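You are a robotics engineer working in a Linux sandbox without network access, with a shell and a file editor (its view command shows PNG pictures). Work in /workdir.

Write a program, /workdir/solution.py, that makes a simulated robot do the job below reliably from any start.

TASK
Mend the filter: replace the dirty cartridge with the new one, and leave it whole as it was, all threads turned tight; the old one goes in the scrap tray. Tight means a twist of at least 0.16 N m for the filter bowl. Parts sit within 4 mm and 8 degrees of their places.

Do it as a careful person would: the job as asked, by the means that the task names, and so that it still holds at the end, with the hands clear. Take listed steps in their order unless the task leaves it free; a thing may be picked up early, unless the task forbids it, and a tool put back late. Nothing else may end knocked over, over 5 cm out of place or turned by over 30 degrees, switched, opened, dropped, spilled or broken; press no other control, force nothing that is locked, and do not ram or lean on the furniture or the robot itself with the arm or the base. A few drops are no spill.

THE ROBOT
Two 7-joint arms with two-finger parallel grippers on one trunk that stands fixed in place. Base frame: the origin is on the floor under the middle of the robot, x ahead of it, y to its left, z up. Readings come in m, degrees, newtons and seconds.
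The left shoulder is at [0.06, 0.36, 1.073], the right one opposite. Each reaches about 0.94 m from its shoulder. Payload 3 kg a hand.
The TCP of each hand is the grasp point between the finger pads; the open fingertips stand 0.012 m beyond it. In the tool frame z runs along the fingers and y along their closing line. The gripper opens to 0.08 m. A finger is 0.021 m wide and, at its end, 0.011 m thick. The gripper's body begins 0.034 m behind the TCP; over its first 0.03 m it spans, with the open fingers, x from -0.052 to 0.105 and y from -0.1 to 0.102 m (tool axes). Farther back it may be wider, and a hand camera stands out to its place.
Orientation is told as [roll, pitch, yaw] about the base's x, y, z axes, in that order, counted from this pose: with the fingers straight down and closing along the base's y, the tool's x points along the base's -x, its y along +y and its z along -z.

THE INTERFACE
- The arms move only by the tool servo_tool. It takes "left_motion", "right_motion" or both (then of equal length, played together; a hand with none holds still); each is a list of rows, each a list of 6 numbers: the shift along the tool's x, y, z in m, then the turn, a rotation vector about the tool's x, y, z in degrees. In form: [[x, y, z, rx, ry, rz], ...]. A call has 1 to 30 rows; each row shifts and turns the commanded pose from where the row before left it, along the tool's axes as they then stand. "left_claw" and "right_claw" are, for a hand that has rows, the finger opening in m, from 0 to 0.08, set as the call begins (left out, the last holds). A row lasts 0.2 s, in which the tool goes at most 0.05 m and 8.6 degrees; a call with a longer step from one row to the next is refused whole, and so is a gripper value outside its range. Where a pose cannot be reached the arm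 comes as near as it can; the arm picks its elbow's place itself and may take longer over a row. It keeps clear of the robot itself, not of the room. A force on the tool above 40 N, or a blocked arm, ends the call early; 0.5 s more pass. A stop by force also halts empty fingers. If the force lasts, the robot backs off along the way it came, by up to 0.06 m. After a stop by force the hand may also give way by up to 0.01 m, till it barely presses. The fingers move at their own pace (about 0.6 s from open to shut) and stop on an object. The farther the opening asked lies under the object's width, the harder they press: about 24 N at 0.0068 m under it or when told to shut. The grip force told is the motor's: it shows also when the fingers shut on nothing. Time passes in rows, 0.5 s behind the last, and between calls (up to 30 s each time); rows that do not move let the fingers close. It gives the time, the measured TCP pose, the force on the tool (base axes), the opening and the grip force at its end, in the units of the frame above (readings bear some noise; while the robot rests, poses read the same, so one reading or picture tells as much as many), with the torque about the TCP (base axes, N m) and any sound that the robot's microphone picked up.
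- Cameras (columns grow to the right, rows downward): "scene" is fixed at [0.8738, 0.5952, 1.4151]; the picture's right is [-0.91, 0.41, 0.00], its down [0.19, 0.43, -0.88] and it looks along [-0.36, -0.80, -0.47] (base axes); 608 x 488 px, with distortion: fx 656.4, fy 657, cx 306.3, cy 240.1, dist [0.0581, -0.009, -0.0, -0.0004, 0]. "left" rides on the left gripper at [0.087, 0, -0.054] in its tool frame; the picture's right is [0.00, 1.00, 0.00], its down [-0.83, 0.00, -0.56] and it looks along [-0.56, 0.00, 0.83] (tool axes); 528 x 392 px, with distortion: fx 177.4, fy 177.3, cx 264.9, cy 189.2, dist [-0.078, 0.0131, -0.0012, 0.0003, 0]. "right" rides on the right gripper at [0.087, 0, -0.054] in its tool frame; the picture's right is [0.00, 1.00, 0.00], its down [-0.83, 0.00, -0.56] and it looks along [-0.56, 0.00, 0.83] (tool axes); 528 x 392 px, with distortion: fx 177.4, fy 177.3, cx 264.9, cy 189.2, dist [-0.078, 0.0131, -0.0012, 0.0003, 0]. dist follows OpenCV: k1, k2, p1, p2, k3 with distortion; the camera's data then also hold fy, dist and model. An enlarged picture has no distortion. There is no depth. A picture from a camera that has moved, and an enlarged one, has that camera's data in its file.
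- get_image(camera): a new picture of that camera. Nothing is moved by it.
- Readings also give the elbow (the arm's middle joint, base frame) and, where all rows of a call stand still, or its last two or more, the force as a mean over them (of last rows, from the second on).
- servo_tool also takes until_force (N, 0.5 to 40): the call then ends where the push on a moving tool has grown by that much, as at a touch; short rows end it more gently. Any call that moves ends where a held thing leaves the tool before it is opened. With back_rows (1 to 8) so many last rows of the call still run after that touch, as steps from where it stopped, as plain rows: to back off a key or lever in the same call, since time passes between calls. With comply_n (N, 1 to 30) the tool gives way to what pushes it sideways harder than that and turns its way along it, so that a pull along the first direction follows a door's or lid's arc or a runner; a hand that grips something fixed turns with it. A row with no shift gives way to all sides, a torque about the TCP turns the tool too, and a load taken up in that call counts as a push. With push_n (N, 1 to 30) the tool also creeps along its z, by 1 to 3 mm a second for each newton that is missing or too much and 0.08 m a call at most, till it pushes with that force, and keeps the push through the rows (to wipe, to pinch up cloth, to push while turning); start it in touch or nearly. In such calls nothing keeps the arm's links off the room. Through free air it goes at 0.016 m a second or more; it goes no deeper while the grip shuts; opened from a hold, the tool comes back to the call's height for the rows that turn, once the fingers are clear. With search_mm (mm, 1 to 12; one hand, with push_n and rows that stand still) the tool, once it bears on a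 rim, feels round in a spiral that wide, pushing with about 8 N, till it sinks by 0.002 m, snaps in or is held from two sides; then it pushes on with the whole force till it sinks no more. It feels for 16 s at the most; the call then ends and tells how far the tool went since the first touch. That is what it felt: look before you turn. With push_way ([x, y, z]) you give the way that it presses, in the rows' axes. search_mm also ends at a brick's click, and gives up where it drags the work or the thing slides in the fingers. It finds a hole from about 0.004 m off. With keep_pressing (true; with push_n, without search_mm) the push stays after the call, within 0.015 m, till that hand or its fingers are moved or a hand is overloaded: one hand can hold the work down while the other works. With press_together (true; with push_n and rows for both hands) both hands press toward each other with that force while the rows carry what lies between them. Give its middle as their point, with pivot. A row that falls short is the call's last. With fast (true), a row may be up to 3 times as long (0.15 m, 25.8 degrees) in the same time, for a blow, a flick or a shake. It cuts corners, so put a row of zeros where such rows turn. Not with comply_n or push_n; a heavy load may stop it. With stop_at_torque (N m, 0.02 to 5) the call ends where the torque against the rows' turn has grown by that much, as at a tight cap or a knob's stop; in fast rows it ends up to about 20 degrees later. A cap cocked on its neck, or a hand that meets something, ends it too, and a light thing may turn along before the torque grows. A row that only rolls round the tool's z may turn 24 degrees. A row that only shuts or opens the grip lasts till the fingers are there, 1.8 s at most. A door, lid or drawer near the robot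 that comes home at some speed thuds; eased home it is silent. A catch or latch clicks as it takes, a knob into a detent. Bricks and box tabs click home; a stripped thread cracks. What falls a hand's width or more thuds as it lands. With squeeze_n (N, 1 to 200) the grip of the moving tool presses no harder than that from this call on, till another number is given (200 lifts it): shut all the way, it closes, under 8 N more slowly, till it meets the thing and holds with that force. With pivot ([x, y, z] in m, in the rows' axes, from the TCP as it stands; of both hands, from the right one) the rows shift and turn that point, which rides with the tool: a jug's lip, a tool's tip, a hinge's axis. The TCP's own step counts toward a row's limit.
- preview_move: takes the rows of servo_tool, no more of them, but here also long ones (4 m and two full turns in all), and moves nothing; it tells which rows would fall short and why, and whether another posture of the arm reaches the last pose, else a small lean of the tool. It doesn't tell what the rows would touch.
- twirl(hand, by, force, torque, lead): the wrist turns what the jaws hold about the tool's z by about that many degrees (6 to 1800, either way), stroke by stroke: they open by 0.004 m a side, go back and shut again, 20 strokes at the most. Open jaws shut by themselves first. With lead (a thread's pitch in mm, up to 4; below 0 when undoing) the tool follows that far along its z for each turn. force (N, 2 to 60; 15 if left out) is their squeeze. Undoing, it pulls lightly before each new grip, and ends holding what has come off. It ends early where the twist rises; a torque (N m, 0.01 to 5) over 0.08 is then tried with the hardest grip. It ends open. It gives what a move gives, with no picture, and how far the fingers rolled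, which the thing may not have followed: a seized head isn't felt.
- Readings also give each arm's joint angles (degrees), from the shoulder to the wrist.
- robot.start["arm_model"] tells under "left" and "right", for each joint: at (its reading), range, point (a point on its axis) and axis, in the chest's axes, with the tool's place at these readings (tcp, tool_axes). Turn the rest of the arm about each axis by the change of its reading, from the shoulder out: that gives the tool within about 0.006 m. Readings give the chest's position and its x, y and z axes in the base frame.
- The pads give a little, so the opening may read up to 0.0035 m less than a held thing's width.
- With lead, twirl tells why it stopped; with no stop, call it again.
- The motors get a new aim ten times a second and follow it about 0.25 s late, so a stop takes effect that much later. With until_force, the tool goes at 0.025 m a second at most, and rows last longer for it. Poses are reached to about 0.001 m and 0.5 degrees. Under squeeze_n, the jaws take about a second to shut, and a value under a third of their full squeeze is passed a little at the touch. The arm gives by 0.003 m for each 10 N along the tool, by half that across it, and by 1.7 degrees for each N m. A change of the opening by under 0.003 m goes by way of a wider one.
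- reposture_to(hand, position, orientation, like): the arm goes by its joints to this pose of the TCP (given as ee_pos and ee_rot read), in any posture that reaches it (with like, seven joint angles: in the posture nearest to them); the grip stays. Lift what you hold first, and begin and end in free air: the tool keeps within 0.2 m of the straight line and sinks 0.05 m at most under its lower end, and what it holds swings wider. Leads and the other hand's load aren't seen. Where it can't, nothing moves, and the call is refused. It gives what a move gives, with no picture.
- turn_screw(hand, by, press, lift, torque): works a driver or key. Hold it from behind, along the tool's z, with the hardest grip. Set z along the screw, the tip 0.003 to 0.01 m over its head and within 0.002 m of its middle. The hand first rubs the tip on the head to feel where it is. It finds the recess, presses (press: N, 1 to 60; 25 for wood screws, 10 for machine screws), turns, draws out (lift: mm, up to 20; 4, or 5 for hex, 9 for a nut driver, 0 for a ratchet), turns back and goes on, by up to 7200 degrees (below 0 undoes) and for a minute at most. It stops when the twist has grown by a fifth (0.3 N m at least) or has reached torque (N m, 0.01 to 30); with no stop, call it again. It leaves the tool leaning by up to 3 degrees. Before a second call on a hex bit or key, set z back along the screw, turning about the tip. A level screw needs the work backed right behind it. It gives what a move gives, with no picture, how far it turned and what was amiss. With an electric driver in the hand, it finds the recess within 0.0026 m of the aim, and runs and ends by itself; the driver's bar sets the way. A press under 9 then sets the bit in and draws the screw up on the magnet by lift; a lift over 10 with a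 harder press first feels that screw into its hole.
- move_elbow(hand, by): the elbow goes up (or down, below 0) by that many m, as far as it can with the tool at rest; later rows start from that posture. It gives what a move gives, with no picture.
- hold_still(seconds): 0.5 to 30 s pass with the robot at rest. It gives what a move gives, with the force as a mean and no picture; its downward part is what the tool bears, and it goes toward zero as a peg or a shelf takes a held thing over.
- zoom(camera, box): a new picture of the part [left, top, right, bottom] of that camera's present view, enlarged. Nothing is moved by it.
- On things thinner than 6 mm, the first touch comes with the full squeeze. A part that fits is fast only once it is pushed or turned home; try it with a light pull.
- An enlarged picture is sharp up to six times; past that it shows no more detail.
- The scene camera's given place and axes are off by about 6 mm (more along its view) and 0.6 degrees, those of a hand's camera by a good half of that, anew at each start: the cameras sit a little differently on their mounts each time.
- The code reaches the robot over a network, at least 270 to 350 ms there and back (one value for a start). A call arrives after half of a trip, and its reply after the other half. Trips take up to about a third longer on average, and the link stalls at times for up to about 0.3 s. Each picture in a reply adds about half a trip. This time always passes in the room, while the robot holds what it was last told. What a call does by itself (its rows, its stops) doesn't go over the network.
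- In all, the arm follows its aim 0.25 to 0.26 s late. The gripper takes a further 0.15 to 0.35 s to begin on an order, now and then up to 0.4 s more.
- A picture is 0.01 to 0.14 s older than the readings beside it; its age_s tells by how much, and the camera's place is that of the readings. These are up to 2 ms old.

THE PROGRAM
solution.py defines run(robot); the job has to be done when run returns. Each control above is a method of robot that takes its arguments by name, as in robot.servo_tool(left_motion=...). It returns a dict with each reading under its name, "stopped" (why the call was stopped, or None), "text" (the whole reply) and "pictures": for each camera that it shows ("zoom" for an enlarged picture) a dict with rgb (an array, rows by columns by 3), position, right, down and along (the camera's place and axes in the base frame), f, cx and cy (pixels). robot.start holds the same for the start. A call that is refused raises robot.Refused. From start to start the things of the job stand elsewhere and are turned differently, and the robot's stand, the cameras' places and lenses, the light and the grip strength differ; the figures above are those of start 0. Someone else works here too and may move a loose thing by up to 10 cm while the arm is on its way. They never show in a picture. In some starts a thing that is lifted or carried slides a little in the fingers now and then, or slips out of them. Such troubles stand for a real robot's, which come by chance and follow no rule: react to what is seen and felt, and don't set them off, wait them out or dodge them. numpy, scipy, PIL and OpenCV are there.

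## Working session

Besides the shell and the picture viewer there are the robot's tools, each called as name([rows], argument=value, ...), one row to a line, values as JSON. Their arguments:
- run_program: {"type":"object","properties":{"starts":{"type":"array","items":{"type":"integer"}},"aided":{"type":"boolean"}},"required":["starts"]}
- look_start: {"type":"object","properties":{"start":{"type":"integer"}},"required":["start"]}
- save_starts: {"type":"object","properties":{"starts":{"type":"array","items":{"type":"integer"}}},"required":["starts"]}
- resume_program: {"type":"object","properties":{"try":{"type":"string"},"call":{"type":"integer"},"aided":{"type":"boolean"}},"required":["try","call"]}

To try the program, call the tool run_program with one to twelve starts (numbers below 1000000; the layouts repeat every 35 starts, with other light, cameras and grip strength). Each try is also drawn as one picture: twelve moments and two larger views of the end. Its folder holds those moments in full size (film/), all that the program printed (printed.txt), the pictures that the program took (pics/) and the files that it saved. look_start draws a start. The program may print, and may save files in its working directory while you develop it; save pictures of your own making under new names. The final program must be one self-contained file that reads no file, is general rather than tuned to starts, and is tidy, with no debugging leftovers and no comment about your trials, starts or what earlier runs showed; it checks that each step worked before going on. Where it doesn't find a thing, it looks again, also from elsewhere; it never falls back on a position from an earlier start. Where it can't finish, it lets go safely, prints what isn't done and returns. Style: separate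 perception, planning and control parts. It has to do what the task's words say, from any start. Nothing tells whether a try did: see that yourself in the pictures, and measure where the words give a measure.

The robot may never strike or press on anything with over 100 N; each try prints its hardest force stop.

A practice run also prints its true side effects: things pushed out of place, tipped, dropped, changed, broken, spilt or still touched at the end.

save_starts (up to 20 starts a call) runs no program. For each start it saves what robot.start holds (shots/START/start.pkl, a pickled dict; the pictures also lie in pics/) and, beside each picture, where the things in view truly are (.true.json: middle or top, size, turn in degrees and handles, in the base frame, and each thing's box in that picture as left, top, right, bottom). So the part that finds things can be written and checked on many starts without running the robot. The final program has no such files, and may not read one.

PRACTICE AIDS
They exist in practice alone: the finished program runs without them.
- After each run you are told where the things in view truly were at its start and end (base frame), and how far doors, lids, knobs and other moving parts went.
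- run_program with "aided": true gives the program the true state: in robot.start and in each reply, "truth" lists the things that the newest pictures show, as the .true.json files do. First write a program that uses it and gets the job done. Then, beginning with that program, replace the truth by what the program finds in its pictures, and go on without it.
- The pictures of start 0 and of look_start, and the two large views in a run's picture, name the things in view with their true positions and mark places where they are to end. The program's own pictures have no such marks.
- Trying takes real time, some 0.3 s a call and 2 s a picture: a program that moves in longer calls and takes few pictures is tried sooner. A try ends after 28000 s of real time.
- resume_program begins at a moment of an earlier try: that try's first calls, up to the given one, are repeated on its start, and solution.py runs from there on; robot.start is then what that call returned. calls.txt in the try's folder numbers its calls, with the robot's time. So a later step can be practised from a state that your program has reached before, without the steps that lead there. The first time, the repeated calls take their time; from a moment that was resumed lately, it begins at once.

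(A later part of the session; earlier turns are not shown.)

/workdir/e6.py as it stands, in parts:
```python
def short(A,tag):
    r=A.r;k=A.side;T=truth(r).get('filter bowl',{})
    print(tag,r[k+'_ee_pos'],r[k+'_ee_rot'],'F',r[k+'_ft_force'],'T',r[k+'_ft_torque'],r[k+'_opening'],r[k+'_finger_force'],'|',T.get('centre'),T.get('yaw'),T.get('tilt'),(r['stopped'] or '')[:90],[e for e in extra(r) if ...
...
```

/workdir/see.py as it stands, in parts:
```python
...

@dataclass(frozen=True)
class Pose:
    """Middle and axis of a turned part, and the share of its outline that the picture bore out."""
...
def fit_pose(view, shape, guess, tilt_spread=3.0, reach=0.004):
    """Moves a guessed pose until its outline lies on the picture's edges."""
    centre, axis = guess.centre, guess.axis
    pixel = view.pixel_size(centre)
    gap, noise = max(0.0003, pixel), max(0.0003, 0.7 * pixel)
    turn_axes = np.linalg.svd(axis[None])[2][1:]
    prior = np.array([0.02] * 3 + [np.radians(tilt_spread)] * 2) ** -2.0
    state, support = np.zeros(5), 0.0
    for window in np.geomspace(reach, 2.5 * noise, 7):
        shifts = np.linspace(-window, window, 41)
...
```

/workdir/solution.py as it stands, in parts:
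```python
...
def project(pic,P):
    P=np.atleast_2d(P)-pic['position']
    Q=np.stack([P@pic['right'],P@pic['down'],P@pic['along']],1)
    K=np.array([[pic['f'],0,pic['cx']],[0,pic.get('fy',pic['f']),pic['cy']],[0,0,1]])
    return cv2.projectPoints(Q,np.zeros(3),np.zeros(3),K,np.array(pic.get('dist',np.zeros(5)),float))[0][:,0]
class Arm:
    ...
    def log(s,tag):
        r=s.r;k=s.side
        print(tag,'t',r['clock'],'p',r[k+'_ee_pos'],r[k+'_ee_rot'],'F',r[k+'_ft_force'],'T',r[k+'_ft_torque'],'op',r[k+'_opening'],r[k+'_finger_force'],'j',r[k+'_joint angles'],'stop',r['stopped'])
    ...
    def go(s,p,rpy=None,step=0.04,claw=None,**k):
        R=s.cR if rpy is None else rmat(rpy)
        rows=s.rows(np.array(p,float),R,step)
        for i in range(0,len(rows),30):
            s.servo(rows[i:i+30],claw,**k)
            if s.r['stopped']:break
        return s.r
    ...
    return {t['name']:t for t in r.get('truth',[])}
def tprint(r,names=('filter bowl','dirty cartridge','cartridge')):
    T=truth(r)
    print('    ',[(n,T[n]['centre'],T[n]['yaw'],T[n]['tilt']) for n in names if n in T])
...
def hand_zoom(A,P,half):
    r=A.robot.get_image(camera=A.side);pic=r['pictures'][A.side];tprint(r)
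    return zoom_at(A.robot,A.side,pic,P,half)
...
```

View /workdir/v/a.png

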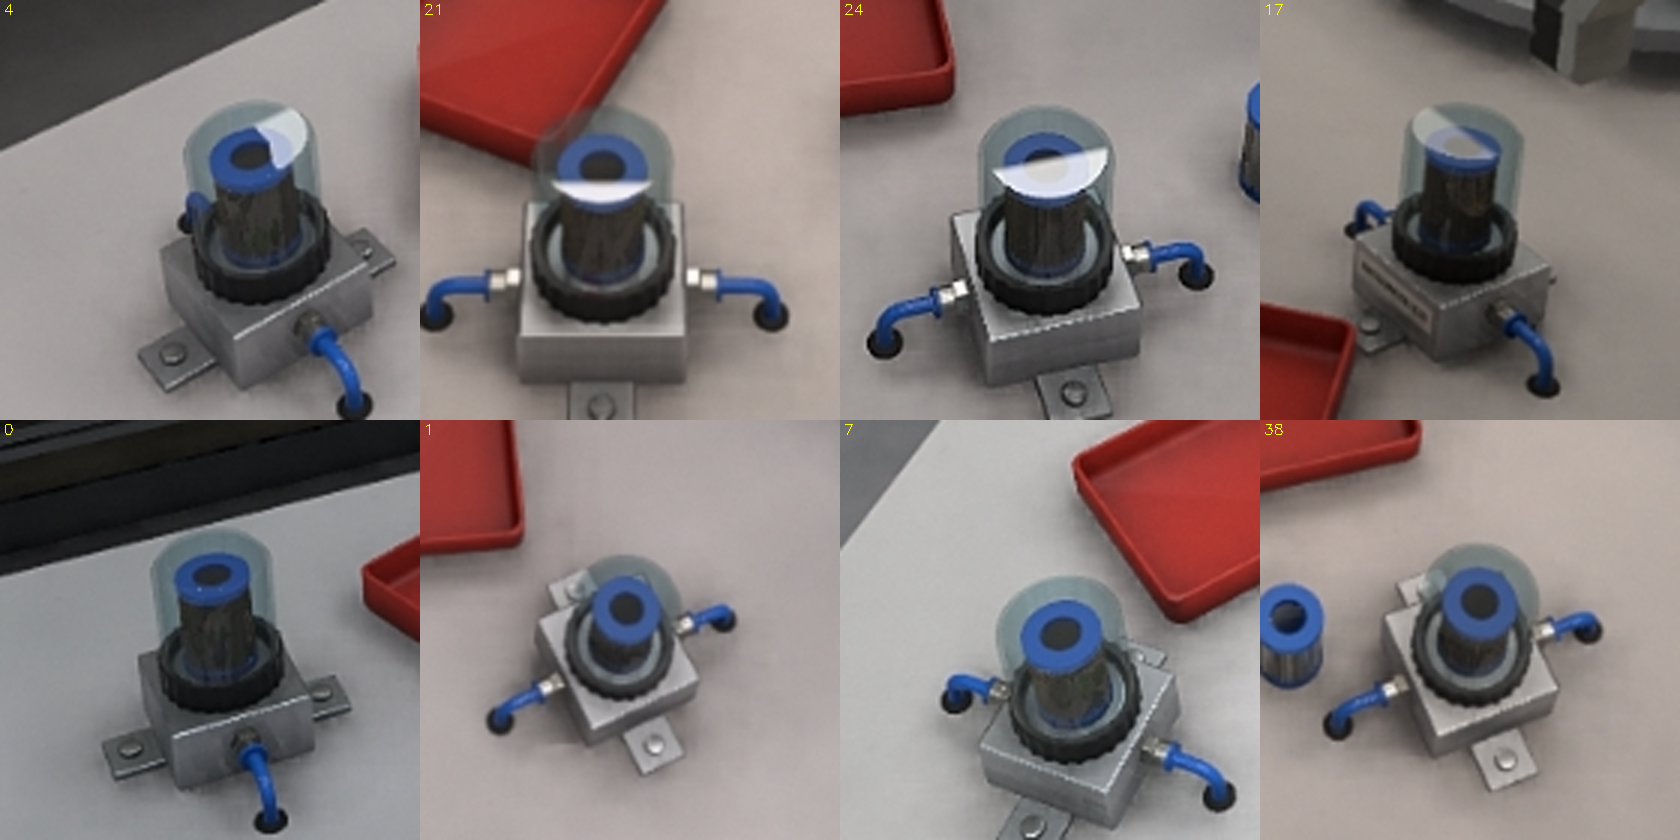

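```bash
cd /workdir && cat > src/a_head.py <<'E'
"""Replace the filter's dirty cartridge with the new one.

The file has four parts: perception (pictures to poses), planning (poses to hand poses),
control (hand poses to robot calls) and the job, which strings them together and checks each step.
Lengths are in metres, angles in degrees, and places are in the robot's base frame.
"""
from collections import namedtuple
from dataclasses import dataclass, replace
from itertools import product

import cv2
import numpy as np
from scipy import ndimage
from scipy.spatial.transform import Rotation

UP = np.array([0.0, 0.0, 1.0])
CORNERS = np.array(list(product((-1, 1), repeat=3)))


def dot(a, b):
    return np.sum(a * b, axis=-1)


def length(v):
    return np.linalg.norm(v, axis=-1)


def unit(v):
    return v / np.maximum(length(v), 1e-9)[..., None]


def apart(a, b):
    """Distance between places as seen from above."""
    return length((np.asarray(a) - b)[..., :2])


def at_height(place, z):
    return np.array([place[0], place[1], z])


def heading(degrees):
    """Level unit vectors at the given angles from the base's x."""
    angle = np.radians(degrees)
    return np.stack([np.cos(angle), np.sin(angle), np.zeros_like(angle)], axis=-1)


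def bearing(v):
    return np.degrees(np.arctan2(v[1], v[0]))


def wrap(degrees):
    return (degrees + 180) % 360 - 180


def turn(vector):
    """The matrix of a rotation vector."""
    return Rotation.from_rotvec(vector, degrees=True).as_matrix()


def swing(a, b):
    """The rotation vector of the shortest turn from one direction to another."""
    normal = np.cross(a, b)
    return unit(normal) * np.degrees(np.arctan2(length(normal), a @ b))


def lattice(middle, reach, step):
    """Evenly spaced points in a box about a middle, indexed by x, y and z."""
    ticks = [np.arange(-round(half / step), round(half / step) + 1) * step for half in reach]
    return middle + np.stack(np.meshgrid(*ticks, indexing="ij"), axis=-1)


class Setback(Exception):
    """A step didn't work out. The job looks again and goes on from what it sees."""


class Failure(Exception):
    """The job can't go on."""


E
cat > src/b_see.py <<'E'
# ======================================================================================
# Perception
# ======================================================================================

# An edge of a round part at which `colour` ends. A rim lies at one height along the axis, between
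# a flat face (1 or -1: the way it looks along the axis) and a wall (1: outer wall, -1: bore).
# An edge with face 0 is the side line of a wall and runs over several heights.
Edge = namedtuple("Edge", "colour radius height face wall bore_depth face_hidden", defaults=(1, 0.0, False))

# A round part. `bands` are the heights of its rings of `colour`, and `least_support` is the share
# of its outline that a picture must bear out for the part to count as seen.
Shape = namedtuple("Shape", "radius length colour bands edges clear least_support")

CARTRIDGE = Shape(
    radius=0.01545, length=0.044, colour="blue", bands=(-0.020, 0.020), clear=False, least_support=0.65,
    edges=[edge for end in (1, -1) for edge in (
        Edge("blue", 0.01545, 0.022 * end, end),
        Edge("blue", 0.01545, 0.0175 * end, -end, face_hidden=True),
        Edge("blue", 0.0081, 0.022 * end, end, wall=-1, bore_depth=0.004))])
BOWL = Shape(
    radius=0.026, length=0.060, colour="dark", bands=(-0.024,), clear=True, least_support=0.55,
    edges=[Edge("dark", 0.026, -0.030, -1),
           Edge("dark", 0.026, -0.0174, 1),
           Edge("dark", 0.0221, -0.030, -1, wall=-1, bore_depth=0.0126),
           Edge("dark", 0.0221, -0.0174, 1, wall=-1, bore_depth=0.0126),
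           Edge("tint", 0.0242, 0.027, 1),
           Edge("tint", 0.0245, np.linspace(-0.010, 0.024, 8), 0)])
CLOSED_FILTER = BOWL._replace(clear=False, least_support=0.62,
                              edges=CARTRIDGE.edges + [edge for edge in BOWL.edges if edge.wall > 0])

SEAT_HEIGHT = 0.060    # middle of the seated cartridge, and of the tight bowl, over the table
PEG_HEIGHT = 0.054     # top of the peg that the cartridge slips over
TRAY_HEIGHT = 0.022
TRAY_FLOOR = 0.004
EDGE_CONTRAST = {"blue": 0.35, "dark": 0.45, "tint": 0.08}

Tray = namedtuple("Tray", "centre axes half whole")


@dataclass(frozen=True)
class Pose:
    """Middle and axis of a round part, and the share of its outline that a picture bore out."""
    centre: np.ndarray
    axis: np.ndarray
    support: float = 0.0

    @property
    def tilt(self):
        return length(swing(self.axis, UP))

    def extent(self, shape):
        """Half the size of the part along the base's axes."""
        return shape.length / 2 * abs(self.axis) + shape.radius * np.sqrt(np.maximum(1 - self.axis ** 2, 0))


class Lens:
    """Where points appear in a camera's picture."""

    def __init__(self, picture, eye, axes):
        self.eye, self.axes = eye, axes
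        self.focal = np.array([picture["f"], picture.get("fy", picture["f"])])
        self.middle = np.array([picture["cx"], picture["cy"]])
        self.dist = np.asarray(picture.get("dist", np.zeros(5)), float)
        self.size = np.array(picture["rgb"].shape[1::-1])

    def pixels(self, points):
        local = (points - self.eye) @ self.axes.T
        depth = np.maximum(local[..., 2], 1e-4)
        x, y = local[..., 0] / depth, local[..., 1] / depth
        k1, k2, p1, p2, k3 = self.dist
        r2 = np.minimum(x * x + y * y, 4.0)
        gain = 1 + r2 * (k1 + r2 * (k2 + r2 * k3))
        bent = np.stack([x * gain + 2 * p1 * x * y + p2 * (r2 + 2 * x * x),
                         y * gain + 2 * p2 * x * y + p1 * (r2 + 2 * y * y)], axis=-1)
        return bent * self.focal + self.middle

    def pixel_size(self, point):
        return length(point - self.eye) / self.focal[0]


def picture_axes(picture):
    return np.array([picture[key] for key in ("right", "down", "along")], float)


class View(Lens):
    """A picture. Its colours are log ratios, so the steps between them don't depend on the light."""

    def __init__(self, picture, shift=0.0):
        super().__init__(picture, np.asarray(picture["position"], float) + shift, picture_axes(picture))
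        smooth = cv2.GaussianBlur(np.asarray(picture["rgb"], np.float32), (0, 0), 0.7)
        self.layers = cv2.split(smooth)
        red, green, blue = cv2.split(np.log(smooth + 12))
        self.colours = {"blue": blue - (red + green) / 2, "red": red - (green + blue) / 2,
                        "tint": green - red, "dark": -(red + green + blue) / 3}

    def sample(self, image, points):
        """The values of an image where the points appear; NaN outside it."""
        pixels = self.pixels(points)
        return ndimage.map_coordinates(image, [pixels[..., 1], pixels[..., 0]], order=1, cval=np.nan)

    def step(self, image, points, normals, gap):
        return self.sample(image, points - gap * normals) - self.sample(image, points + gap * normals)

    def colour_drop(self, colour, points, normals, gap):
        """How much a colour falls across edge points; 1 is a plain edge."""
        return self.step(self.colours[colour], points, normals, gap) / EDGE_CONTRAST[colour]


def outline(shape, eye, centres, axes, spokes):
    """For each edge of a shape in many poses: colour, points, outward normals and which points show."""
    centre, axis = centres[:, None], axes[:, None]
    toward = eye - centre - dot(eye - centre, axis)[..., None] * axis
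    front = unit(toward)
    flank = np.cross(axis, front)
    for edge in shape.edges:
        if edge.face:
            angle, height = (np.arange(spokes)[None] + 0.5) * 2 * np.pi / spokes, edge.height
        else:
            grazing = np.arccos(edge.radius / np.maximum(length(toward), edge.radius))
            angle, height = grazing * np.repeat([1, -1], len(edge.height)), np.tile(edge.height, 2)[:, None]
        radial = np.cos(angle)[..., None] * front + np.sin(angle)[..., None] * flank
        points = centre + height * axis + edge.radius * radial
        ray = unit(eye - points)
        rise = dot(ray, axis)
        wall_shows, face_shows = edge.wall * dot(ray, radial) > 0, edge.face * rise > 0
        if not edge.face:
            shows = np.ones_like(wall_shows)
        elif edge.wall < 0:
            run = (ray - rise[..., None] * axis) / np.where(abs(rise) < 1e-3, 1e-3, rise)[..., None]
            far_end = edge.radius * radial - edge.face * edge.bore_depth * run
            shows = (length(far_end) < edge.radius - 0.001) & (face_shows | shape.clear)
        else:
            shows = (wall_shows & ~face_shows) if edge.face_hidden else (wall_shows != face_shows)
        normals = unit(np.cross(np.cross(axis, radial) if edge.face else axis, ray))
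        normals *= np.sign(dot(normals, edge.wall * radial + edge.face * axis))[..., None]
        yield edge.colour, points, normals, shows


def band_cover(view, shape, centres, axis):
    """How well narrow patches of the shape's colour cover its bands, for many places."""
    span = int(np.clip(0.025 / view.pixel_size(centres.mean(axis=0)), 5, 201)) | 1
    patches = cv2.morphologyEx(view.colours[shape.colour], cv2.MORPH_TOPHAT, np.ones((span, span), np.uint8))
    patches = np.minimum(patches, 1.5 * EDGE_CONTRAST[shape.colour])
    ring = heading(np.arange(0, 360, 45))[:, :2] @ np.linalg.svd(axis[None])[2][1:] * (shape.radius - 0.002)
    return sum(np.nan_to_num(view.sample(patches, centres + height * axis + spoke))
               for height in shape.bands for spoke in ring)


def best_guesses(view, shape, stances, count, spacing):
    """The distinct poses whose outlines match a picture best. A stance is an axis with many places."""
    centres, axes = [], []
    for axis, places in stances:
        places = places.reshape(-1, 3)
        likely = np.argsort(-band_cover(view, shape, places, axis))[:max(400, len(places) // 50)]
        centres.append(places[likely])
        axes.append(np.tile(axis, (len(likely), 1)))
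    centres, axes = np.vstack(centres), np.vstack(axes)
    matched, shown = 0, 0
    for colour, points, normals, shows in outline(shape, view.eye, centres, axes, 16):
        drop = np.nan_to_num(view.colour_drop(colour, points, normals, 0.002))
        matched += np.sum(np.clip(drop, -1, 1) * shows, axis=1)
        shown += np.sum(shows, axis=1)
    score, guesses = matched / shown, []
    while len(guesses) < count and score.max() > 0.25:
        best = score.argmax()
        guesses.append(Pose(centres[best], axes[best], score[best]))
        aside = length(np.cross(centres - centres[best], unit(centres[best] - view.eye)))
        score[(aside < spacing) & (dot(axes, axes[best]) > 0.7)] = 0
    return guesses


def nearest_edges(view, colour, points, normals, window, gap):
    """How far along its normal each outline point is from a fitting edge, and how plain that edge is."""
    shifts = np.linspace(-window, window, 41)
    normals = normals[:, None]
    probes = points[:, None] + shifts[:, None] * normals
    drop = view.colour_drop(colour, probes, normals, 2 * gap)
    change = np.nan_to_num(sum(view.step(layer, probes, normals, gap) ** 2 for layer in view.layers))
    peaks = np.clip(np.nan_to_num(drop), 0, 1) * (change >= ndimage.maximum_filter1d(change, 9, axis=1))
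    best = np.argmax(np.minimum(peaks, 0.6) * (1 - 0.6 * abs(shifts / window)), axis=1)
    strength = peaks[np.arange(len(best)), best]
    return shifts[best], np.where(strength > 0.3, strength, 0)


def fit_pose(view, shape, guess):
    """Moves a guessed pose until its outline lies on the picture's edges."""
    pixel = view.pixel_size(guess.centre)
    gap, noise = max(0.0003, pixel), max(0.0003, 0.7 * pixel)
    tilt_axes = np.linalg.svd(guess.axis[None])[2][1:]
    prior = np.array([0.03] * 3 + [np.radians(5)] * 2) ** -2.0
    state, pose = np.zeros(5), guess
    for window in np.geomspace(0.004, 2.5 * noise, 7):
        rows, misses, weights = [], [], []
        for colour, points, normals, shows in outline(shape, view.eye, pose.centre[None], pose.axis[None], 48):
            points, normals = points[shows], normals[shows]
            miss, strength = nearest_edges(view, colour, points, normals, window, gap)
            rows.append(np.hstack([normals, np.cross(points - pose.centre, normals) @ tilt_axes.T]))
            misses.append(miss)
            weights.append(strength * (0.3 if colour == "tint" else 1.0))
        rows, misses, weights = np.vstack(rows), np.concatenate(misses), np.concatenate(weights)
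        step = np.zeros(5)
        for scale in np.maximum(window / np.arange(1, 5), noise):
            trust = weights / (1 + ((misses - rows @ step) / scale) ** 2) ** 2 / (3 * noise) ** 2
            step = np.linalg.solve(rows.T * trust @ rows + np.diag(prior), rows.T * trust @ misses - prior * state)
        state += step
        pose = Pose(guess.centre + state[:3], turn(np.degrees(state[3:] @ tilt_axes)) @ guess.axis,
                    np.mean((weights > 0) & (abs(misses - rows @ step) < 2 * noise)))
    return pose


def match_near(view, shape, expected, reach):
    """The part's pose within a box about the expected one, or None."""
    places = lattice(expected.centre, reach, 0.002)
    first, second = 8 * np.linalg.svd(expected.axis[None])[2][1:]
    stances = [(turn(tilt) @ expected.axis, places) for tilt in (0 * first, first, -first, second, -second)]
    fits = [fit_pose(view, shape, guess) for guess in best_guesses(view, shape, stances, 4, 0.0025)]
    best = max(fits, key=lambda pose: pose.support, default=None)
    if best is None or best.support < shape.least_support:
        return None
    return replace(best, axis=-best.axis) if shape is CARTRIDGE and best.axis[2] < 0 else best


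def resting_stances(shape, foot, fallen):
    """The ways a part may stand, or else lie, on the table and on the filter whose foot is given."""
    if not fallen:
        axes = [UP]
    elif shape is CARTRIDGE:
        axes = heading(np.arange(0, 180, 15))
    else:
        axes = [-UP, *heading(np.arange(0, 360, 15))]
    floors = [lattice(foot, (0.32, 0.32, 0), 0.003), lattice(foot + 0.04 * UP, (0.045, 0.045, 0.012), 0.003)]
    return [(axis, floor + Pose(foot, axis).extent(shape)[2] * UP) for axis in axes for floor in floors]


def pleats_are_brown(view, pose):
    """Whether a cartridge is the dirty one; None where its pleats don't show."""
    toward = unit(view.eye - pose.centre)
    end = pose.axis if toward @ pose.axis > 0 else -pose.axis
    if toward @ end > 0.96:
        return None
    front = unit(toward - (toward @ end) * end)
    spokes = heading(np.linspace(-45, 45, 9))[:, None, :2] @ np.array([front, np.cross(end, front)])
    pleats = pose.centre + 0.0145 * spokes + np.linspace(-0.012, 0.008, 6)[:, None] * end
    red, dark = view.colours["red"], view.colours["dark"]
    neutral = np.median(red[dark <= np.percentile(dark, 15)])
    return bool(np.median(np.nan_to_num(view.sample(red, pleats))) - min(neutral, 0.2) > 0.24)


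def find_tray(view, foot):
    """The largest red rectangle on the table, or None."""
    cells = lattice(foot + TRAY_HEIGHT * UP, (0.4, 0.4, 0), 0.002)[:, :, 0]
    red = view.sample(view.colours["red"], cells)
    labels, count = ndimage.label(np.nan_to_num(red) > 0.5)
    if not count:
        return None
    blob = labels == np.bincount(labels.ravel())[1:].argmax() + 1
    middle, size, angle = cv2.minAreaRect(np.float32(cells[blob][:, :2] * 1000))
    half = np.array(size) / 2000
    if half.min() < 0.02:
        return None
    cut = np.isnan(red[ndimage.binary_dilation(blob, iterations=2)]).any()
    return Tray(at_height(np.array(middle) / 1000, foot[2] + TRAY_FLOOR), heading(np.array([angle, angle + 90])),
                half, whole=not cut and half.min() > 0.035)


class TableMap:
    """Which parts of the table about the filter have been seen bare."""
    CELL = 0.004

    def __init__(self, foot):
        self.foot = foot
        self.cells = lattice(foot, (0.32, 0.32, 0), self.CELL)[:, :, 0]
        self.seen = np.zeros(self.cells.shape[:2], bool)
        self.bare = self.seen.copy()

    def add(self, view, rows):
        """Takes in the first so many rows of a picture."""
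        blue, red, dark = (view.sample(view.colours[name][:rows], self.cells) for name in ("blue", "red", "dark"))
        seen = np.isfinite(dark)
        near = seen & (apart(self.cells, self.foot) < 0.15)
        if near.any():
            blue, red, dark = (np.nan_to_num(layer - np.median(layer[near])) for layer in (blue, red, dark))
            smooth = np.hypot(*np.gradient(dark)) < 0.08
            self.bare |= seen & smooth & (abs(blue) < 0.08) & (abs(red) < 0.08) & (dark < 0.4)
            self.seen |= seen

    def room(self):
        """For each cell, the distance to the nearest one that isn't known to be bare."""
        return ndimage.distance_transform_edt(np.pad(self.bare, 1))[1:-1, 1:-1] * self.CELL

    def clutter(self):
        return self.cells[::2, ::2][(self.seen & ~self.bare)[::2, ::2]]


def camera_shift(sightings):
    """The hand camera's error of place (tool axes) and the true place of a thing that it saw from
    several sides, with the worst miss. A sighting is the tool's axes and where the thing appeared."""
    rows = np.vstack([np.hstack([-axes, np.eye(3)]) for axes, _ in sightings] + [0.05 * np.eye(3, 6)])
    seen = np.concatenate([place for _, place in sightings] + [np.zeros(3)])
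    answer = np.linalg.lstsq(rows, seen, rcond=None)[0]
    return answer[:3], answer[3:], abs(rows @ answer - seen)[:-3].max()


class Camera:
    """A camera of the robot; that of a hand rides on its arm."""

    def __init__(self, robot, name, arm=None):
        self.robot, self.name, self.arm = robot, name, arm
        self.shift = np.zeros(3)
        self.picture = self._take(robot.get_image(camera=name), name)
        origin, axes = self._carrier()
        self.mount = (self.picture["position"] - origin) @ axes, picture_axes(self.picture) @ axes

    def _carrier(self):
        return (self.arm.position, self.arm.axes) if self.arm else (np.zeros(3), np.eye(3))

    def _take(self, reply, key):
        if self.arm:
            self.arm.read(reply)
        return reply["pictures"][key]

    def _view(self, reply, key):
        picture = self._take(reply, key)
        return View(picture, self._carrier()[1] @ self.shift)

    def lens(self):
        origin, axes = self._carrier()
        return Lens(self.picture, origin + axes @ (self.mount[0] + self.shift), self.mount[1] @ axes.T)

    def clear_rows(self):
        """How many rows of the picture are clear of the fingers."""
        lens = self.lens()
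        if not self.arm:
            return int(lens.size[1])
        return int(lens.pixels(self.arm.position + self.arm.axes @ [0.016, 0, 0.016])[1])

    def whole(self):
        return self._view(self.robot.get_image(camera=self.name), self.name)

    def zoom(self, low, high):
        return self._view(self.robot.zoom(camera=self.name, box=[int(v) for v in (*low, *high)]), "zoom")

    def sweep(self):
        """Pictures that are sharp enough to search, and together cover what the camera sees."""
        if not self.arm:
            yield self.whole()
            return
        width, rows = self.lens().size[0], self.clear_rows()
        for left in (0.03, 0.40):
            yield self.zoom((left * width, 0), ((left + 0.57) * width, rows))

    def close_up(self, shape, expected, reach):
        """An enlarged picture of where a part may be, or None if that is out of sight."""
        lens = self.lens()
        corners = lens.pixels(expected.centre + CORNERS * (expected.extent(shape) + reach))
        low, high = np.maximum(corners.min(axis=0), 0), np.minimum(corners.max(axis=0), lens.size)
        return self.zoom(low, high) if np.all(high - low > 12) else None

    def confirm(self, shape, expected, reach):
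        """The part's pose if it is within reach of the expected one, else None."""
        reach = np.broadcast_to(reach, 3)
        view = self.close_up(shape, expected, reach)
        return view and match_near(view, shape, expected, reach)

    def search(self, shape, stance_sets):
        """Yields the poses of things of a shape, each with a close-up, trying the sets of stances in turn."""
        views = list(self.sweep())
        for stances in stance_sets:
            guesses = [guess for view in views for guess in best_guesses(view, shape, stances, 4, shape.radius)]
            for guess in sorted(guesses, key=lambda pose: -pose.support)[:6]:
                reach = np.full(3, 0.006)
                view = self.close_up(shape, guess, reach)
                pose = view and match_near(view, shape, guess, reach)
                if pose:
                    yield pose, view


E
cat > src/c_plan.py <<'E'
# ======================================================================================
# Planning
# ======================================================================================

TOOL_DOWN = np.diag([-1.0, 1.0, -1.0])
SHOULDERS = {"left": np.array([0.06, 0.36, 1.073]), "right": np.array([0.06, -0.36, 1.073])}
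WRIST_BACK, WRIST_ASIDE = 0.207, 0.088   # from the TCP to the wrist: along the tool, and across it
ARM_SPAN = 0.705                         # from the shoulder to the wrist, a little short of straight
YAW_SPAN = 135                           # the roll that the last joint has to spare either way
TRAVEL_HEIGHT = 0.125                    # of the TCP over the table, about
MARGIN = 0.020                           # kept under a carried part, which may slide in the fingers
ROCKING_TILT = 22                        # let go at this tilt or less, a part rocks onto its end


@dataclass(frozen=True)
class HandPose:
    """A place of the TCP, the yaw of the upright hand, and a level rotation vector that then leans it."""
    position: np.ndarray
    yaw: float
    lean: np.ndarray

    @property
    def axes(self):
        return turn(self.lean) @ turn(self.yaw * UP) @ TOOL_DOWN

    def at(self, z):
        return replace(self, position=at_height(self.position, z))

    def shifted(self, by):
        return replace(self, position=self.position + by)

    def to_tool(self, pose):
        return replace(pose, centre=(pose.centre - self.position) @ self.axes, axis=pose.axis @ self.axes)

    def to_base(self, pose):
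        return replace(pose, centre=self.position + self.axes @ pose.centre, axis=self.axes @ pose.axis)


def upright(position, yaw):
    return HandPose(position, yaw, np.zeros(3))


def rows_between(start, end, step, angle):
    """Rows for servo_tool that lead straight from one hand pose to another."""
    turning = abs(end.yaw - start.yaw) + length(end.lean - start.lean)
    count = int(np.ceil(max(length(end.position - start.position) / step, turning / angle, 1)))
    poses = [HandPose(start.position + share * (end.position - start.position),
                      start.yaw + share * (end.yaw - start.yaw), start.lean + share * (end.lean - start.lean))
             for share in np.linspace(0, 1, count + 1)]
    return [[*map(float, (after.position - before.position) @ before.axes),
             *map(float, Rotation.from_matrix(before.axes.T @ after.axes).as_rotvec(degrees=True))]
            for before, after in zip(poses, poses[1:])]


def middle_yaw(side, position):
    """The yaw at which the last joint is in the middle of its range."""
    return bearing(position - SHOULDERS[side]) + (45 if side == "right" else -45)


def usable_yaws(side, position, first, step):
    """Every yaw that is a whole number of steps from the first and that the last joint allows."""
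    middle = middle_yaw(side, position)
    offsets = wrap(first + np.arange(0, 360, step) - middle)
    return middle + offsets[abs(offsets) <= YAW_SPAN]


def wrist_place(side, hand):
    along = hand.axes[:, 2]
    back = hand.position - WRIST_BACK * along
    return back + WRIST_ASIDE * unit(np.cross(along, np.cross(SHOULDERS[side] - back, along)))


def stretch(side, hand):
    """How much farther the wrist is from the shoulder than it should go; below 0 is in easy reach."""
    return length(wrist_place(side, hand) - SHOULDERS[side]) - ARM_SPAN


def outward(side, position):
    """The rotation vector, per degree, that points the fingers away from the shoulder."""
    return unit(np.cross(position - SHOULDERS[side], UP))


def lean_to_reach(side, position):
    """The least outward lean with which the hand gets to a place."""
    leans = [angle * outward(side, position) for angle in range(0, 31, 3)]
    return next((lean for lean in leans if stretch(side, HandPose(position, 0, lean)) <= 0), leans[-1])


def choose_side(places):
    """The arm that has to stretch least to get to all of the places."""
    return min(SHOULDERS, key=lambda side: max(stretch(side, upright(place, 0)) for place in places))


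def hand_boxes(opening):
    """Low and high corners of the fingers, the gripper's body and its neck, in tool axes."""
    jaw = opening / 2
    return np.array([[[-0.0105, jaw, -0.034], [0.0105, jaw + 0.016, 0.012]],
                     [[-0.0105, -jaw - 0.016, -0.034], [0.0105, -jaw, 0.012]],
                     [[-0.052, -0.102, -0.10], [0.105, 0.102, -0.034]],
                     [[-0.065, -0.065, -0.27], [0.065, 0.065, -0.10]]])


def overhang(hand, opening, load=None):
    """How far below the TCP the hand reaches, with its load: a shape and its pose in tool axes."""
    boxes, rise = hand_boxes(opening), hand.axes[2]
    lowest = np.minimum(boxes[:, 0] * rise, boxes[:, 1] * rise).sum(axis=1).min()
    if load:
        part = hand.to_base(load[1])
        lowest = min(lowest, part.centre[2] - part.extent(load[0])[2] - hand.position[2])
    return -lowest


def cylinder_points(pose, radius, size):
    ring = heading(np.arange(0, 360, 20))[:, :2] @ np.linalg.svd(pose.axis[None])[2][1:]
    disc = np.vstack([radius * ring, radius / 2 * ring[::2]])
    return (pose.centre + np.linspace(-size / 2, size / 2, 7)[:, None, None] * pose.axis + disc).reshape(-1, 3)


def tray_points(tray):
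    along = np.linspace(-1, 1, 17)
    edges = [np.stack([along, np.full_like(along, end)], axis=1) for end in (-1, 1)]
    rim = np.vstack(edges + [edge[:, ::-1] for edge in edges]) * tray.half @ tray.axes
    return tray.centre + rim + (TRAY_HEIGHT - TRAY_FLOOR) * UP


def in_tray(tray, pose):
    offset = pose.centre - tray.centre
    return bool(np.all(abs(tray.axes @ offset) < tray.half - 0.01) and offset[2] < 0.03)


class Scene:
    """What an arm has to keep clear of: the table, the known things on it and the clutter about them."""

    def __init__(self, side, table, things, tray):
        """`things` are shapes with their poses."""
        foot = table.foot
        solids = [cylinder_points(Pose(foot + 0.015 * UP, UP), 0.036, 0.030),
                  cylinder_points(Pose(foot + PEG_HEIGHT / 2 * UP, UP), 0.007, PEG_HEIGHT)]
        solids += [cylinder_points(pose, shape.radius, shape.length) for shape, pose in things]
        self.solids = np.vstack(solids + ([tray_points(tray)] if tray else []))
        self.side, self.table, self.tray = side, table, tray
        self.clutter = table.clutter()

    def ceiling(self):
        return self.solids[:, 2].max()

    def cost(self, hand, opening):
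        """How unwelcome a hand pose is, by what it comes close to; infinite where it can't be."""
        floor = self.table.foot[2]
        over_table = hand.position[2] - overhang(hand, opening) - floor
        if over_table < 0.001 or stretch(self.side, hand) > 0.012:
            return np.inf
        boxes, axes = hand_boxes(opening), hand.axes

        def gaps(points):
            local = ((points - hand.position) @ axes)[:, None]
            return length(np.maximum(np.maximum(boxes[:, 0] - local, local - boxes[:, 1]), 0))

        clutter = self.clutter[apart(self.clutter, hand.position) > CARTRIDGE.radius + 0.008]
        fingers = np.sum(gaps(clutter + 0.02 * UP)[:, :2] < 0.006)
        body = np.sum(gaps(clutter + 0.075 * UP)[:, 2:] < 0.005)
        low_wrist = max(floor + 0.15 - wrist_place(self.side, hand)[2], 0)
        squeeze = max(0.015 - gaps(self.solids).min(), 0) / 0.015
        return 30 * squeeze ** 2 + 0.5 * fingers + 0.02 * body + 200 * low_wrist + 0.05 * length(hand.lean)

    def ranked(self, hands, opening, yaw):
        """The possible hand poses, best first; among equals, those closest to a yaw."""
        costs = [self.cost(hand, opening) + 0.01 * abs(wrap(hand.yaw - yaw)) for hand in hands]
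        return [hands[index] for index in np.argsort(costs) if np.isfinite(costs[index])]

    def free_spots(self, near, count=3):
        """Roomy places on the table in easy reach, well away from the filter and not far from a place."""
        cells, room = self.table.cells[::2, ::2].reshape(-1, 3), self.table.room()[::2, ::2].ravel()
        cells, room = cells[room > 0.035], room[room > 0.035]
        room = np.minimum(room, apart(cells[:, None], self.solids[::3]).min(axis=1))
        cost = (5 * np.maximum(0.075 - room, 0) + 5 * np.maximum(0.125 - apart(cells, self.table.foot), 0)
                + apart(cells, near))
        cost[room < 0.035] = np.inf
        if self.tray:
            cost[np.all(abs((cells - self.tray.centre) @ self.tray.axes.T) < self.tray.half, axis=1)] = np.inf
        spots = []
        for index in np.argsort(cost)[:np.isfinite(cost).sum()]:
            spot = cells[index]
            if (all(apart(spot, other) > 0.05 for other in spots)
                    and stretch(self.side, upright(spot + TRAVEL_HEIGHT * UP, 0)) <= 0):
                spots.append(spot)
                if len(spots) == count:
                    break
        return spots


def grasps_from_above(side, shape, pose, depth, floor):
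    """Ways to take a standing part, so deep below its top, with the hand about upright."""
    position = pose.centre + (shape.length / 2 - depth) * pose.axis
    lean = lean_to_reach(side, at_height(position, floor + TRAVEL_HEIGHT))
    return [HandPose(position, yaw, lean) for yaw in usable_yaws(side, position, 0, 15)]


def grasps_across(side, shape, pose, leans):
    """Ways to take a fallen part across its axis, with the hand leant toward the end that belongs on top."""
    if pose.tilt > 135:
        position = pose.centre - (shape.length / 2 - 0.020) * pose.axis
        return [HandPose(position, yaw, angle * heading(yaw + 90))
                for yaw in usable_yaws(side, position, 0, 30) for lean in leans for angle in (lean, -lean)]
    hands = []
    for top in ([pose.axis, -pose.axis] if shape is CARTRIDGE else [pose.axis]):
        position = pose.centre + (shape.length / 2 - 0.017) * top + 0.004 * UP
        hands += [HandPose(position, yaw, lean * unit(np.cross(UP, top)))
                  for yaw in usable_yaws(side, position, bearing(top), 180) for lean in leans]
    return hands


def hand_for(shape, grip, spot, yaw, slack=0.0, most_lean=90.0):
    """The hand pose that rests a held part on a spot, upright to within the slack."""
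    lean = swing(upright(spot, yaw).axes @ grip.axis, UP)
    hand = HandPose(np.zeros(3), yaw, unit(lean) * np.clip(length(lean) - slack, 0, most_lean))
    part = hand.to_base(grip)
    return hand.shifted(spot + part.extent(shape)[2] * UP - part.centre)


def placements(side, shape, grip, spots, first_yaw, slack=0.0, most_lean=90.0):
    return [hand_for(shape, grip, spot, yaw, slack, most_lean)
            for spot in spots for yaw in usable_yaws(side, spot, first_yaw, 15)]


def grip_on(shape, hand, pose):
    """A part's pose in tool axes. A cartridge's top is whichever end is nearer to the palm."""
    grip = hand.to_tool(pose)
    return replace(grip, axis=-grip.axis) if shape is CARTRIDGE and grip.axis[2] > 0 else grip


def righting_moves(scene, shape, pose, opening, spots):
    """Pairs of a grasp and a placement that turn a fallen part toward upright, best first."""
    moves = []
    for grasp in grasps_across(scene.side, shape, pose, (12, 22, 32, 42)):
        cost = scene.cost(grasp, opening)
        if np.isfinite(cost):
            grip = grip_on(shape, grasp, pose)
            most_lean = 70 - length(grasp.lean) if pose.tilt > 135 else 90
            options = placements(scene.side, shape, grip, spots, 0, ROCKING_TILT, most_lean)[::2]
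            for place in scene.ranked(options, opening, grasp.yaw)[:3]:
                total = cost + scene.cost(place, opening) + 20 * apart(place.position, grasp.position)
                moves.append((total, grasp, place))
    return [move[1:] for move in sorted(moves, key=lambda move: move[0])]


E
cat > src/d_ctl.py <<'E'
# ======================================================================================
# Control
# ======================================================================================

STILL = [[0.0] * 6]
MOST_ROWS = 30


class Arm:
    """One arm with its gripper. Moves start from the measured pose."""

    def __init__(self, robot, side):
        self.robot, self.side = robot, side
        self.least_opening = None   # below this, the fingers have lost what they held
        self.read(robot.start)

    def read(self, reply):
        self.position = np.array(reply[self.side + "_ee_pos"], float)
        self.axes = Rotation.from_euler("xyz", reply[self.side + "_ee_rot"], degrees=True).as_matrix() @ TOOL_DOWN
        self.opening = reply[self.side + "_opening"]
        self.twist = reply[self.side + "_ft_torque"][2]
        lean = swing(-UP, self.axes[:, 2])
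        middle = middle_yaw(self.side, self.position)
        yaw = middle + wrap(bearing(-turn(-lean) @ self.axes[:, 0]) - middle)
        self.pose = HandPose(self.position, yaw, lean)

    def play(self, rows, opening=None, **options):
        """Runs rows, and tells whether a stop that was asked for cut them short."""
        for first in range(0, len(rows), MOST_ROWS):
            call = {self.side + "_motion": rows[first:first + MOST_ROWS], **options}
            if opening is not None:
                call[self.side + "_claw"] = opening
            reply = self.robot.servo_tool(**call)
            self.read(reply)
            if self.least_opening and self.opening < self.least_opening:
                self.least_opening = None
                raise Setback("the part slipped out of the fingers")
            if reply["stopped"]:
                if "asked" not in reply["stopped"]:
                    raise Setback(reply["stopped"])
                return True
        return False

    def can_follow(self, waypoints):
        poses = [self.pose, *waypoints]
        rows = [row for start, end in zip(poses, poses[1:]) for row in rows_between(start, end, 0.5, 45)]
        try:
            return "fall short" not in self.robot.preview_move(**{self.side + "_motion": rows})["text"]
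        except self.robot.Refused:
            return False

    def move(self, target, opening=None):
        step = 0.02 if self.least_opening else 0.035
        self.play(rows_between(self.pose, target, step, 8), opening)
        if length(self.position - target.position) > 0.015:
            raise Setback("the arm fell short of its aim")

    def settle(self, target):
        """Moves to a pose and trims what the joints' friction leaves over."""
        self.move(target)
        for _ in range(3):
            miss = target.position - self.position
            if length(miss[:2]) < 0.0006 and abs(miss[2]) < 0.0015:
                return
            self.move(self.pose.shifted(0.7 * miss))

    def feel(self, rise, force, step=0.003):
        """Moves straight up or down, and tells whether a touch stopped it."""
        return self.play(rows_between(self.pose, self.pose.shifted(rise * UP), step, 8), until_force=force)

    def open(self, opening):
        self.least_opening = None
        self.play(STILL, opening)

    def close_on(self, shape):
        self.play(STILL, 0.0)
        if abs(self.opening - 2 * shape.radius + 0.002) > 0.005:
            raise Setback("the fingers didn't close on the part")
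        self.least_opening = shape.radius

    def screw(self, degrees, pitch, **options):
        """Rolls the hand clockwise, as seen from behind it, along a thread."""
        count = int(np.ceil(abs(degrees) / 8))
        return self.play([[0, 0, pitch * degrees / 360 / count, 0, 0, degrees / count]] * count, **options)

    def steady_twist(self):
        """The torque about the vertical, as the mean of a few readings."""
        readings = []
        for _ in range(4):
            self.read(self.robot.hold_still(seconds=0.5))
            readings.append(self.twist)
        return np.mean(readings)


E
cat > src/e_job.py <<'E'
# ======================================================================================
# The job
# ======================================================================================

PITCH = 0.002        # of the bowl's thread
STROKE = 185         # one turn of the wrist
MOST_STROKES = 8
TIGHT_TWIST = 0.24   # N m; half as much again as the task asks
MOST_STEPS = 24


@dataclass
class Part:
    name: str
    shape: Shape
    grip_depth: float
    pose: Pose = None    # where it was last seen; None if it can't be found
    spin: float = 0.0    # how far the hand has turned it about the vertical

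    @property
    def opening(self):
        return min(2 * self.shape.radius + 0.028, 0.08)


class Job:
    def __init__(self, robot):
        self.robot = robot
        self.arms = {side: Arm(robot, side) for side in SHOULDERS}
        self.bowl = Part("bowl", BOWL, 0.025)
        self.old = Part("dirty cartridge", CARTRIDGE, 0.016)
        self.new = Part("new cartridge", CARTRIDGE, 0.016)
        self.arm = self.camera = self.table = self.tray = self.seat = None
        self.held = self.grip = None
        self.thread = "tight"   # or "loose", or "jammed"

    # ---- what is known

    @property
    def parts(self):
        return self.bowl, self.old, self.new

    @property
    def foot(self):
        return self.seat.centre - SEAT_HEIGHT * UP

    def scene(self, without=None):
        things = [(part.shape, part.pose) for part in self.parts if part.pose and part not in (without, self.held)]
        return Scene(self.arm.side, self.table, things, self.tray)

    def is_seated(self, part, rise=0.003):
        """Whether a part is on the filter's axis and at most so much above its place."""
        return bool(part.pose and apart(part.pose.centre, self.seat.centre) < 0.004 and part.pose.tilt < 6
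                    and -0.004 < part.pose.centre[2] - self.seat.centre[2] < rise)

    def bowl_is_on(self):
        return self.is_seated(self.bowl, rise=0.012)

    def is_scrapped(self):
        return bool(self.old.pose and self.tray and in_tray(self.tray, self.old.pose))

    def left_to_do(self):
        if self.seat is None or self.table is None:
            return ["finding the filter, and all that follows"]
        done = {"dirty cartridge into the scrap tray": self.is_scrapped(),
                "new cartridge into the filter": self.is_seated(self.new),
                "bowl on and tight": self.is_seated(self.bowl) and self.thread == "tight"}
        return [name for name, is_done in done.items() if not is_done]

    # ---- looking

    def park(self, arm):
        shoulder = SHOULDERS[arm.side]
        arm.move(upright(shoulder + [0.34, np.sign(shoulder[1]) * 0.09, 0.13], 0))

    def first_looks(self):
        """Yields cameras that may see the work: the fixed one, then each hand's from several places."""
        fixed = Camera(self.robot, "scene")
        yield fixed
        for arm in self.arms.values():
            self.park(arm)
        yield fixed
        for side, arm in self.arms.items():
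            camera, shoulder = Camera(self.robot, side, arm), SHOULDERS[side]
            for ahead, inward in ((0.55, 0.33), (0.42, 0.33), (0.5, 0.1)):
                arm.move(upright(shoulder + [ahead, -np.sign(shoulder[1]) * inward, 0.08], 0))
                yield camera
            self.park(arm)

    def find_filter(self):
        """Finds the closed filter roughly, with the new cartridge and the tray if they show."""
        middle = sum(SHOULDERS.values()) / 2 + [0.6, 0, 0]
        stances = [(UP, lattice(middle - drop * UP, (0.42, 0.5, 0), 0.003)) for drop in np.arange(0.05, 0.36, 0.05)]
        for camera in self.first_looks():
            self.seat = next((pose for pose, _ in camera.search(CLOSED_FILTER, [stances]) if pose.tilt < 10), None)
            if self.seat:
                self.old.pose = self.bowl.pose = self.seat = replace(self.seat, axis=UP)
                self.new.pose = self.search(camera, self.new)
                self.tray = find_tray(camera.whole(), self.foot)
                return
        raise Failure("the filter is nowhere to be seen")

    def choose_arm(self):
        places = [self.foot + 0.2 * UP] + ([self.new.pose.centre] if self.new.pose else [])
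        self.arm = self.arms[choose_side(places)]
        for arm in self.arms.values():
            if arm is not self.arm:
                self.park(arm)
        self.camera = Camera(self.robot, self.arm.side, self.arm)

    def calibrate(self):
        """Looks at the filter from several sides, for its exact place and the hand camera's error."""
        side, sightings = self.arm.side, []
        middle, reach = middle_yaw(side, self.seat.centre), 0.022
        expected = self.seat
        self.arm.move(upright(self.foot + 0.2 * UP, self.arm.pose.yaw))
        for yaw, lean in ((100, 10), (45, 28), (0, 0), (-45, 28), (-90, 0), (-60, 14), (20, 14), (75, 0)):
            hand = HandPose(expected.centre, middle + yaw, lean * outward(side, expected.centre))
            self.arm.move(hand.shifted(-(0.075 if sightings else 0.095) * hand.axes[:, 2]))
            seen = self.camera.confirm(CLOSED_FILTER, expected, reach)
            if seen:
                sightings.append((self.arm.axes, seen.centre))
                shift, centre, miss = camera_shift(sightings)
                expected, reach = Pose(centre, UP), 0.014
                if len(sightings) >= 5 and miss < 0.0015:
                    self.camera.shift = shift
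                    self.old.pose = self.bowl.pose = self.seat = expected
                    self.table = TableMap(self.foot)
                    return
                if len(sightings) >= 5:
                    sightings.remove(max(sightings, key=lambda seen: length(seen[1] + seen[0] @ shift - centre)))
        raise Failure("the hand's camera doesn't see the filter plainly")

    def overviews(self):
        """Takes the hand to one high viewpoint after another, and maps the table from each."""
        side = self.arm.side
        ahead = middle_yaw(side, self.foot)
        for back, aside, yaw in ((0.10, 0, 0), (0.02, 0, ahead + 100), (0.02, 0, ahead - 100),
                                 (0.02, 0, ahead), (0.2, 0.1, 0), (0.2, -0.1, 0)):
            position = self.foot + [-back, aside, 0.21]
            self.travel(HandPose(position, yaw, lean_to_reach(side, position)), 0.08)
            view = self.camera.whole()
            self.table.add(view, self.camera.clear_rows())
            yield view

    def search(self, camera, part):
        """Looks for a part anywhere on the table, standing or fallen."""
        others = [other.pose.centre for other in self.parts
                  if other is not part and other.shape is part.shape and other.pose]
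        stance_sets = (resting_stances(part.shape, self.foot, fallen) for fallen in (False, True))
        for pose, view in camera.search(part.shape, stance_sets):
            bottom = pose.centre[2] - pose.extent(part.shape)[2] - self.foot[2]
            if not -0.015 < bottom < 0.09 or any(length(pose.centre - other) < 0.025 for other in others):
                continue
            if part is self.bowl or pleats_are_brown(view, pose) is (part is self.old):
                return pose
        return None

    def review(self, parts):
        """Looks from on high until the tray and these parts are found, or no viewpoint is left."""
        expected = [(part, part.pose) for part in parts]
        for part in parts:
            part.pose = None
        tray = None
        for view in self.overviews():
            if not (tray and tray.whole):
                tray = find_tray(view, self.foot) or tray
            for part, pose in expected:
                part.pose = part.pose or (pose and self.camera.confirm(part.shape, pose, 0.014))
            for part in parts:
                part.pose = part.pose or self.search(self.camera, part)
            if tray and all(part.pose for part in parts):
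                break
        self.tray = tray

    def check_grip(self):
        """Measures how the held part sits in the fingers, and tells whether it could."""
        hand = self.arm.pose
        expected = hand.to_base(self.grip)
        if expected.tilt > 30:
            return False
        expected = replace(expected, centre=expected.centre - 0.010 * UP)
        seen = self.camera.confirm(self.held.shape, expected, (0.006, 0.006, 0.016))
        if seen:
            self.grip = grip_on(self.held.shape, self.arm.pose, seen)
        return bool(seen)

    # ---- moving and handling

    def clear_height(self, *hands):
        """The TCP's height at which the hand and its load pass over everything in these postures."""
        load = self.held and (self.held.shape, self.grip)
        return self.scene().ceiling() + MARGIN + max(overhang(hand, 0.08, load) for hand in hands)

    def rise(self, target=None):
        """Goes straight up until the way to a target is clear, allowing for a load that has slid."""
        for _ in range(3):
            here = self.arm.pose
            height = self.clear_height(here, target or here)
            if here.position[2] > height - 0.004:
                return
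            self.arm.move(here.at(height))
            if self.held:
                self.check_grip()

    def travel(self, target, opening=None):
        """Takes the hand over a pose, or to it if it is high enough."""
        self.rise(target)
        self.arm.move(target.at(max(target.position[2], self.clear_height(self.arm.pose, target))), opening)

    def route(self, *hands):
        """The waypoints of travelling to each of these poses in turn."""
        height = self.clear_height(self.arm.pose, *hands)
        return [self.arm.pose.at(height)] + [stop for hand in hands for stop in (hand.at(height), hand, hand.at(height))]

    def first_reachable(self, hands):
        for hand in hands[:12]:
            if self.arm.can_follow(self.route(hand)):
                return hand
        raise Setback("no pose of the hand fits there")

    def hover(self, part, plan):
        """Brings the open hand over a part, following it if it has moved. `plan` gives the hand's poses."""
        for _ in range(4):
            hands = plan()
            self.travel(hands[0], part.opening)
            expected, seen = part.pose, self.camera.confirm(part.shape, part.pose, 0.016)
            if not seen:
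                raise Setback(f"the {part.name} is no longer where it was")
            part.pose = seen
            if abs(seen.axis @ expected.axis) > 0.995 and length(seen.centre - expected.centre) < 0.008:
                return hands[0].shifted(seen.centre - expected.centre), *hands[1:]
        raise Setback(f"the {part.name} doesn't keep still")

    def lower_to(self, hand):
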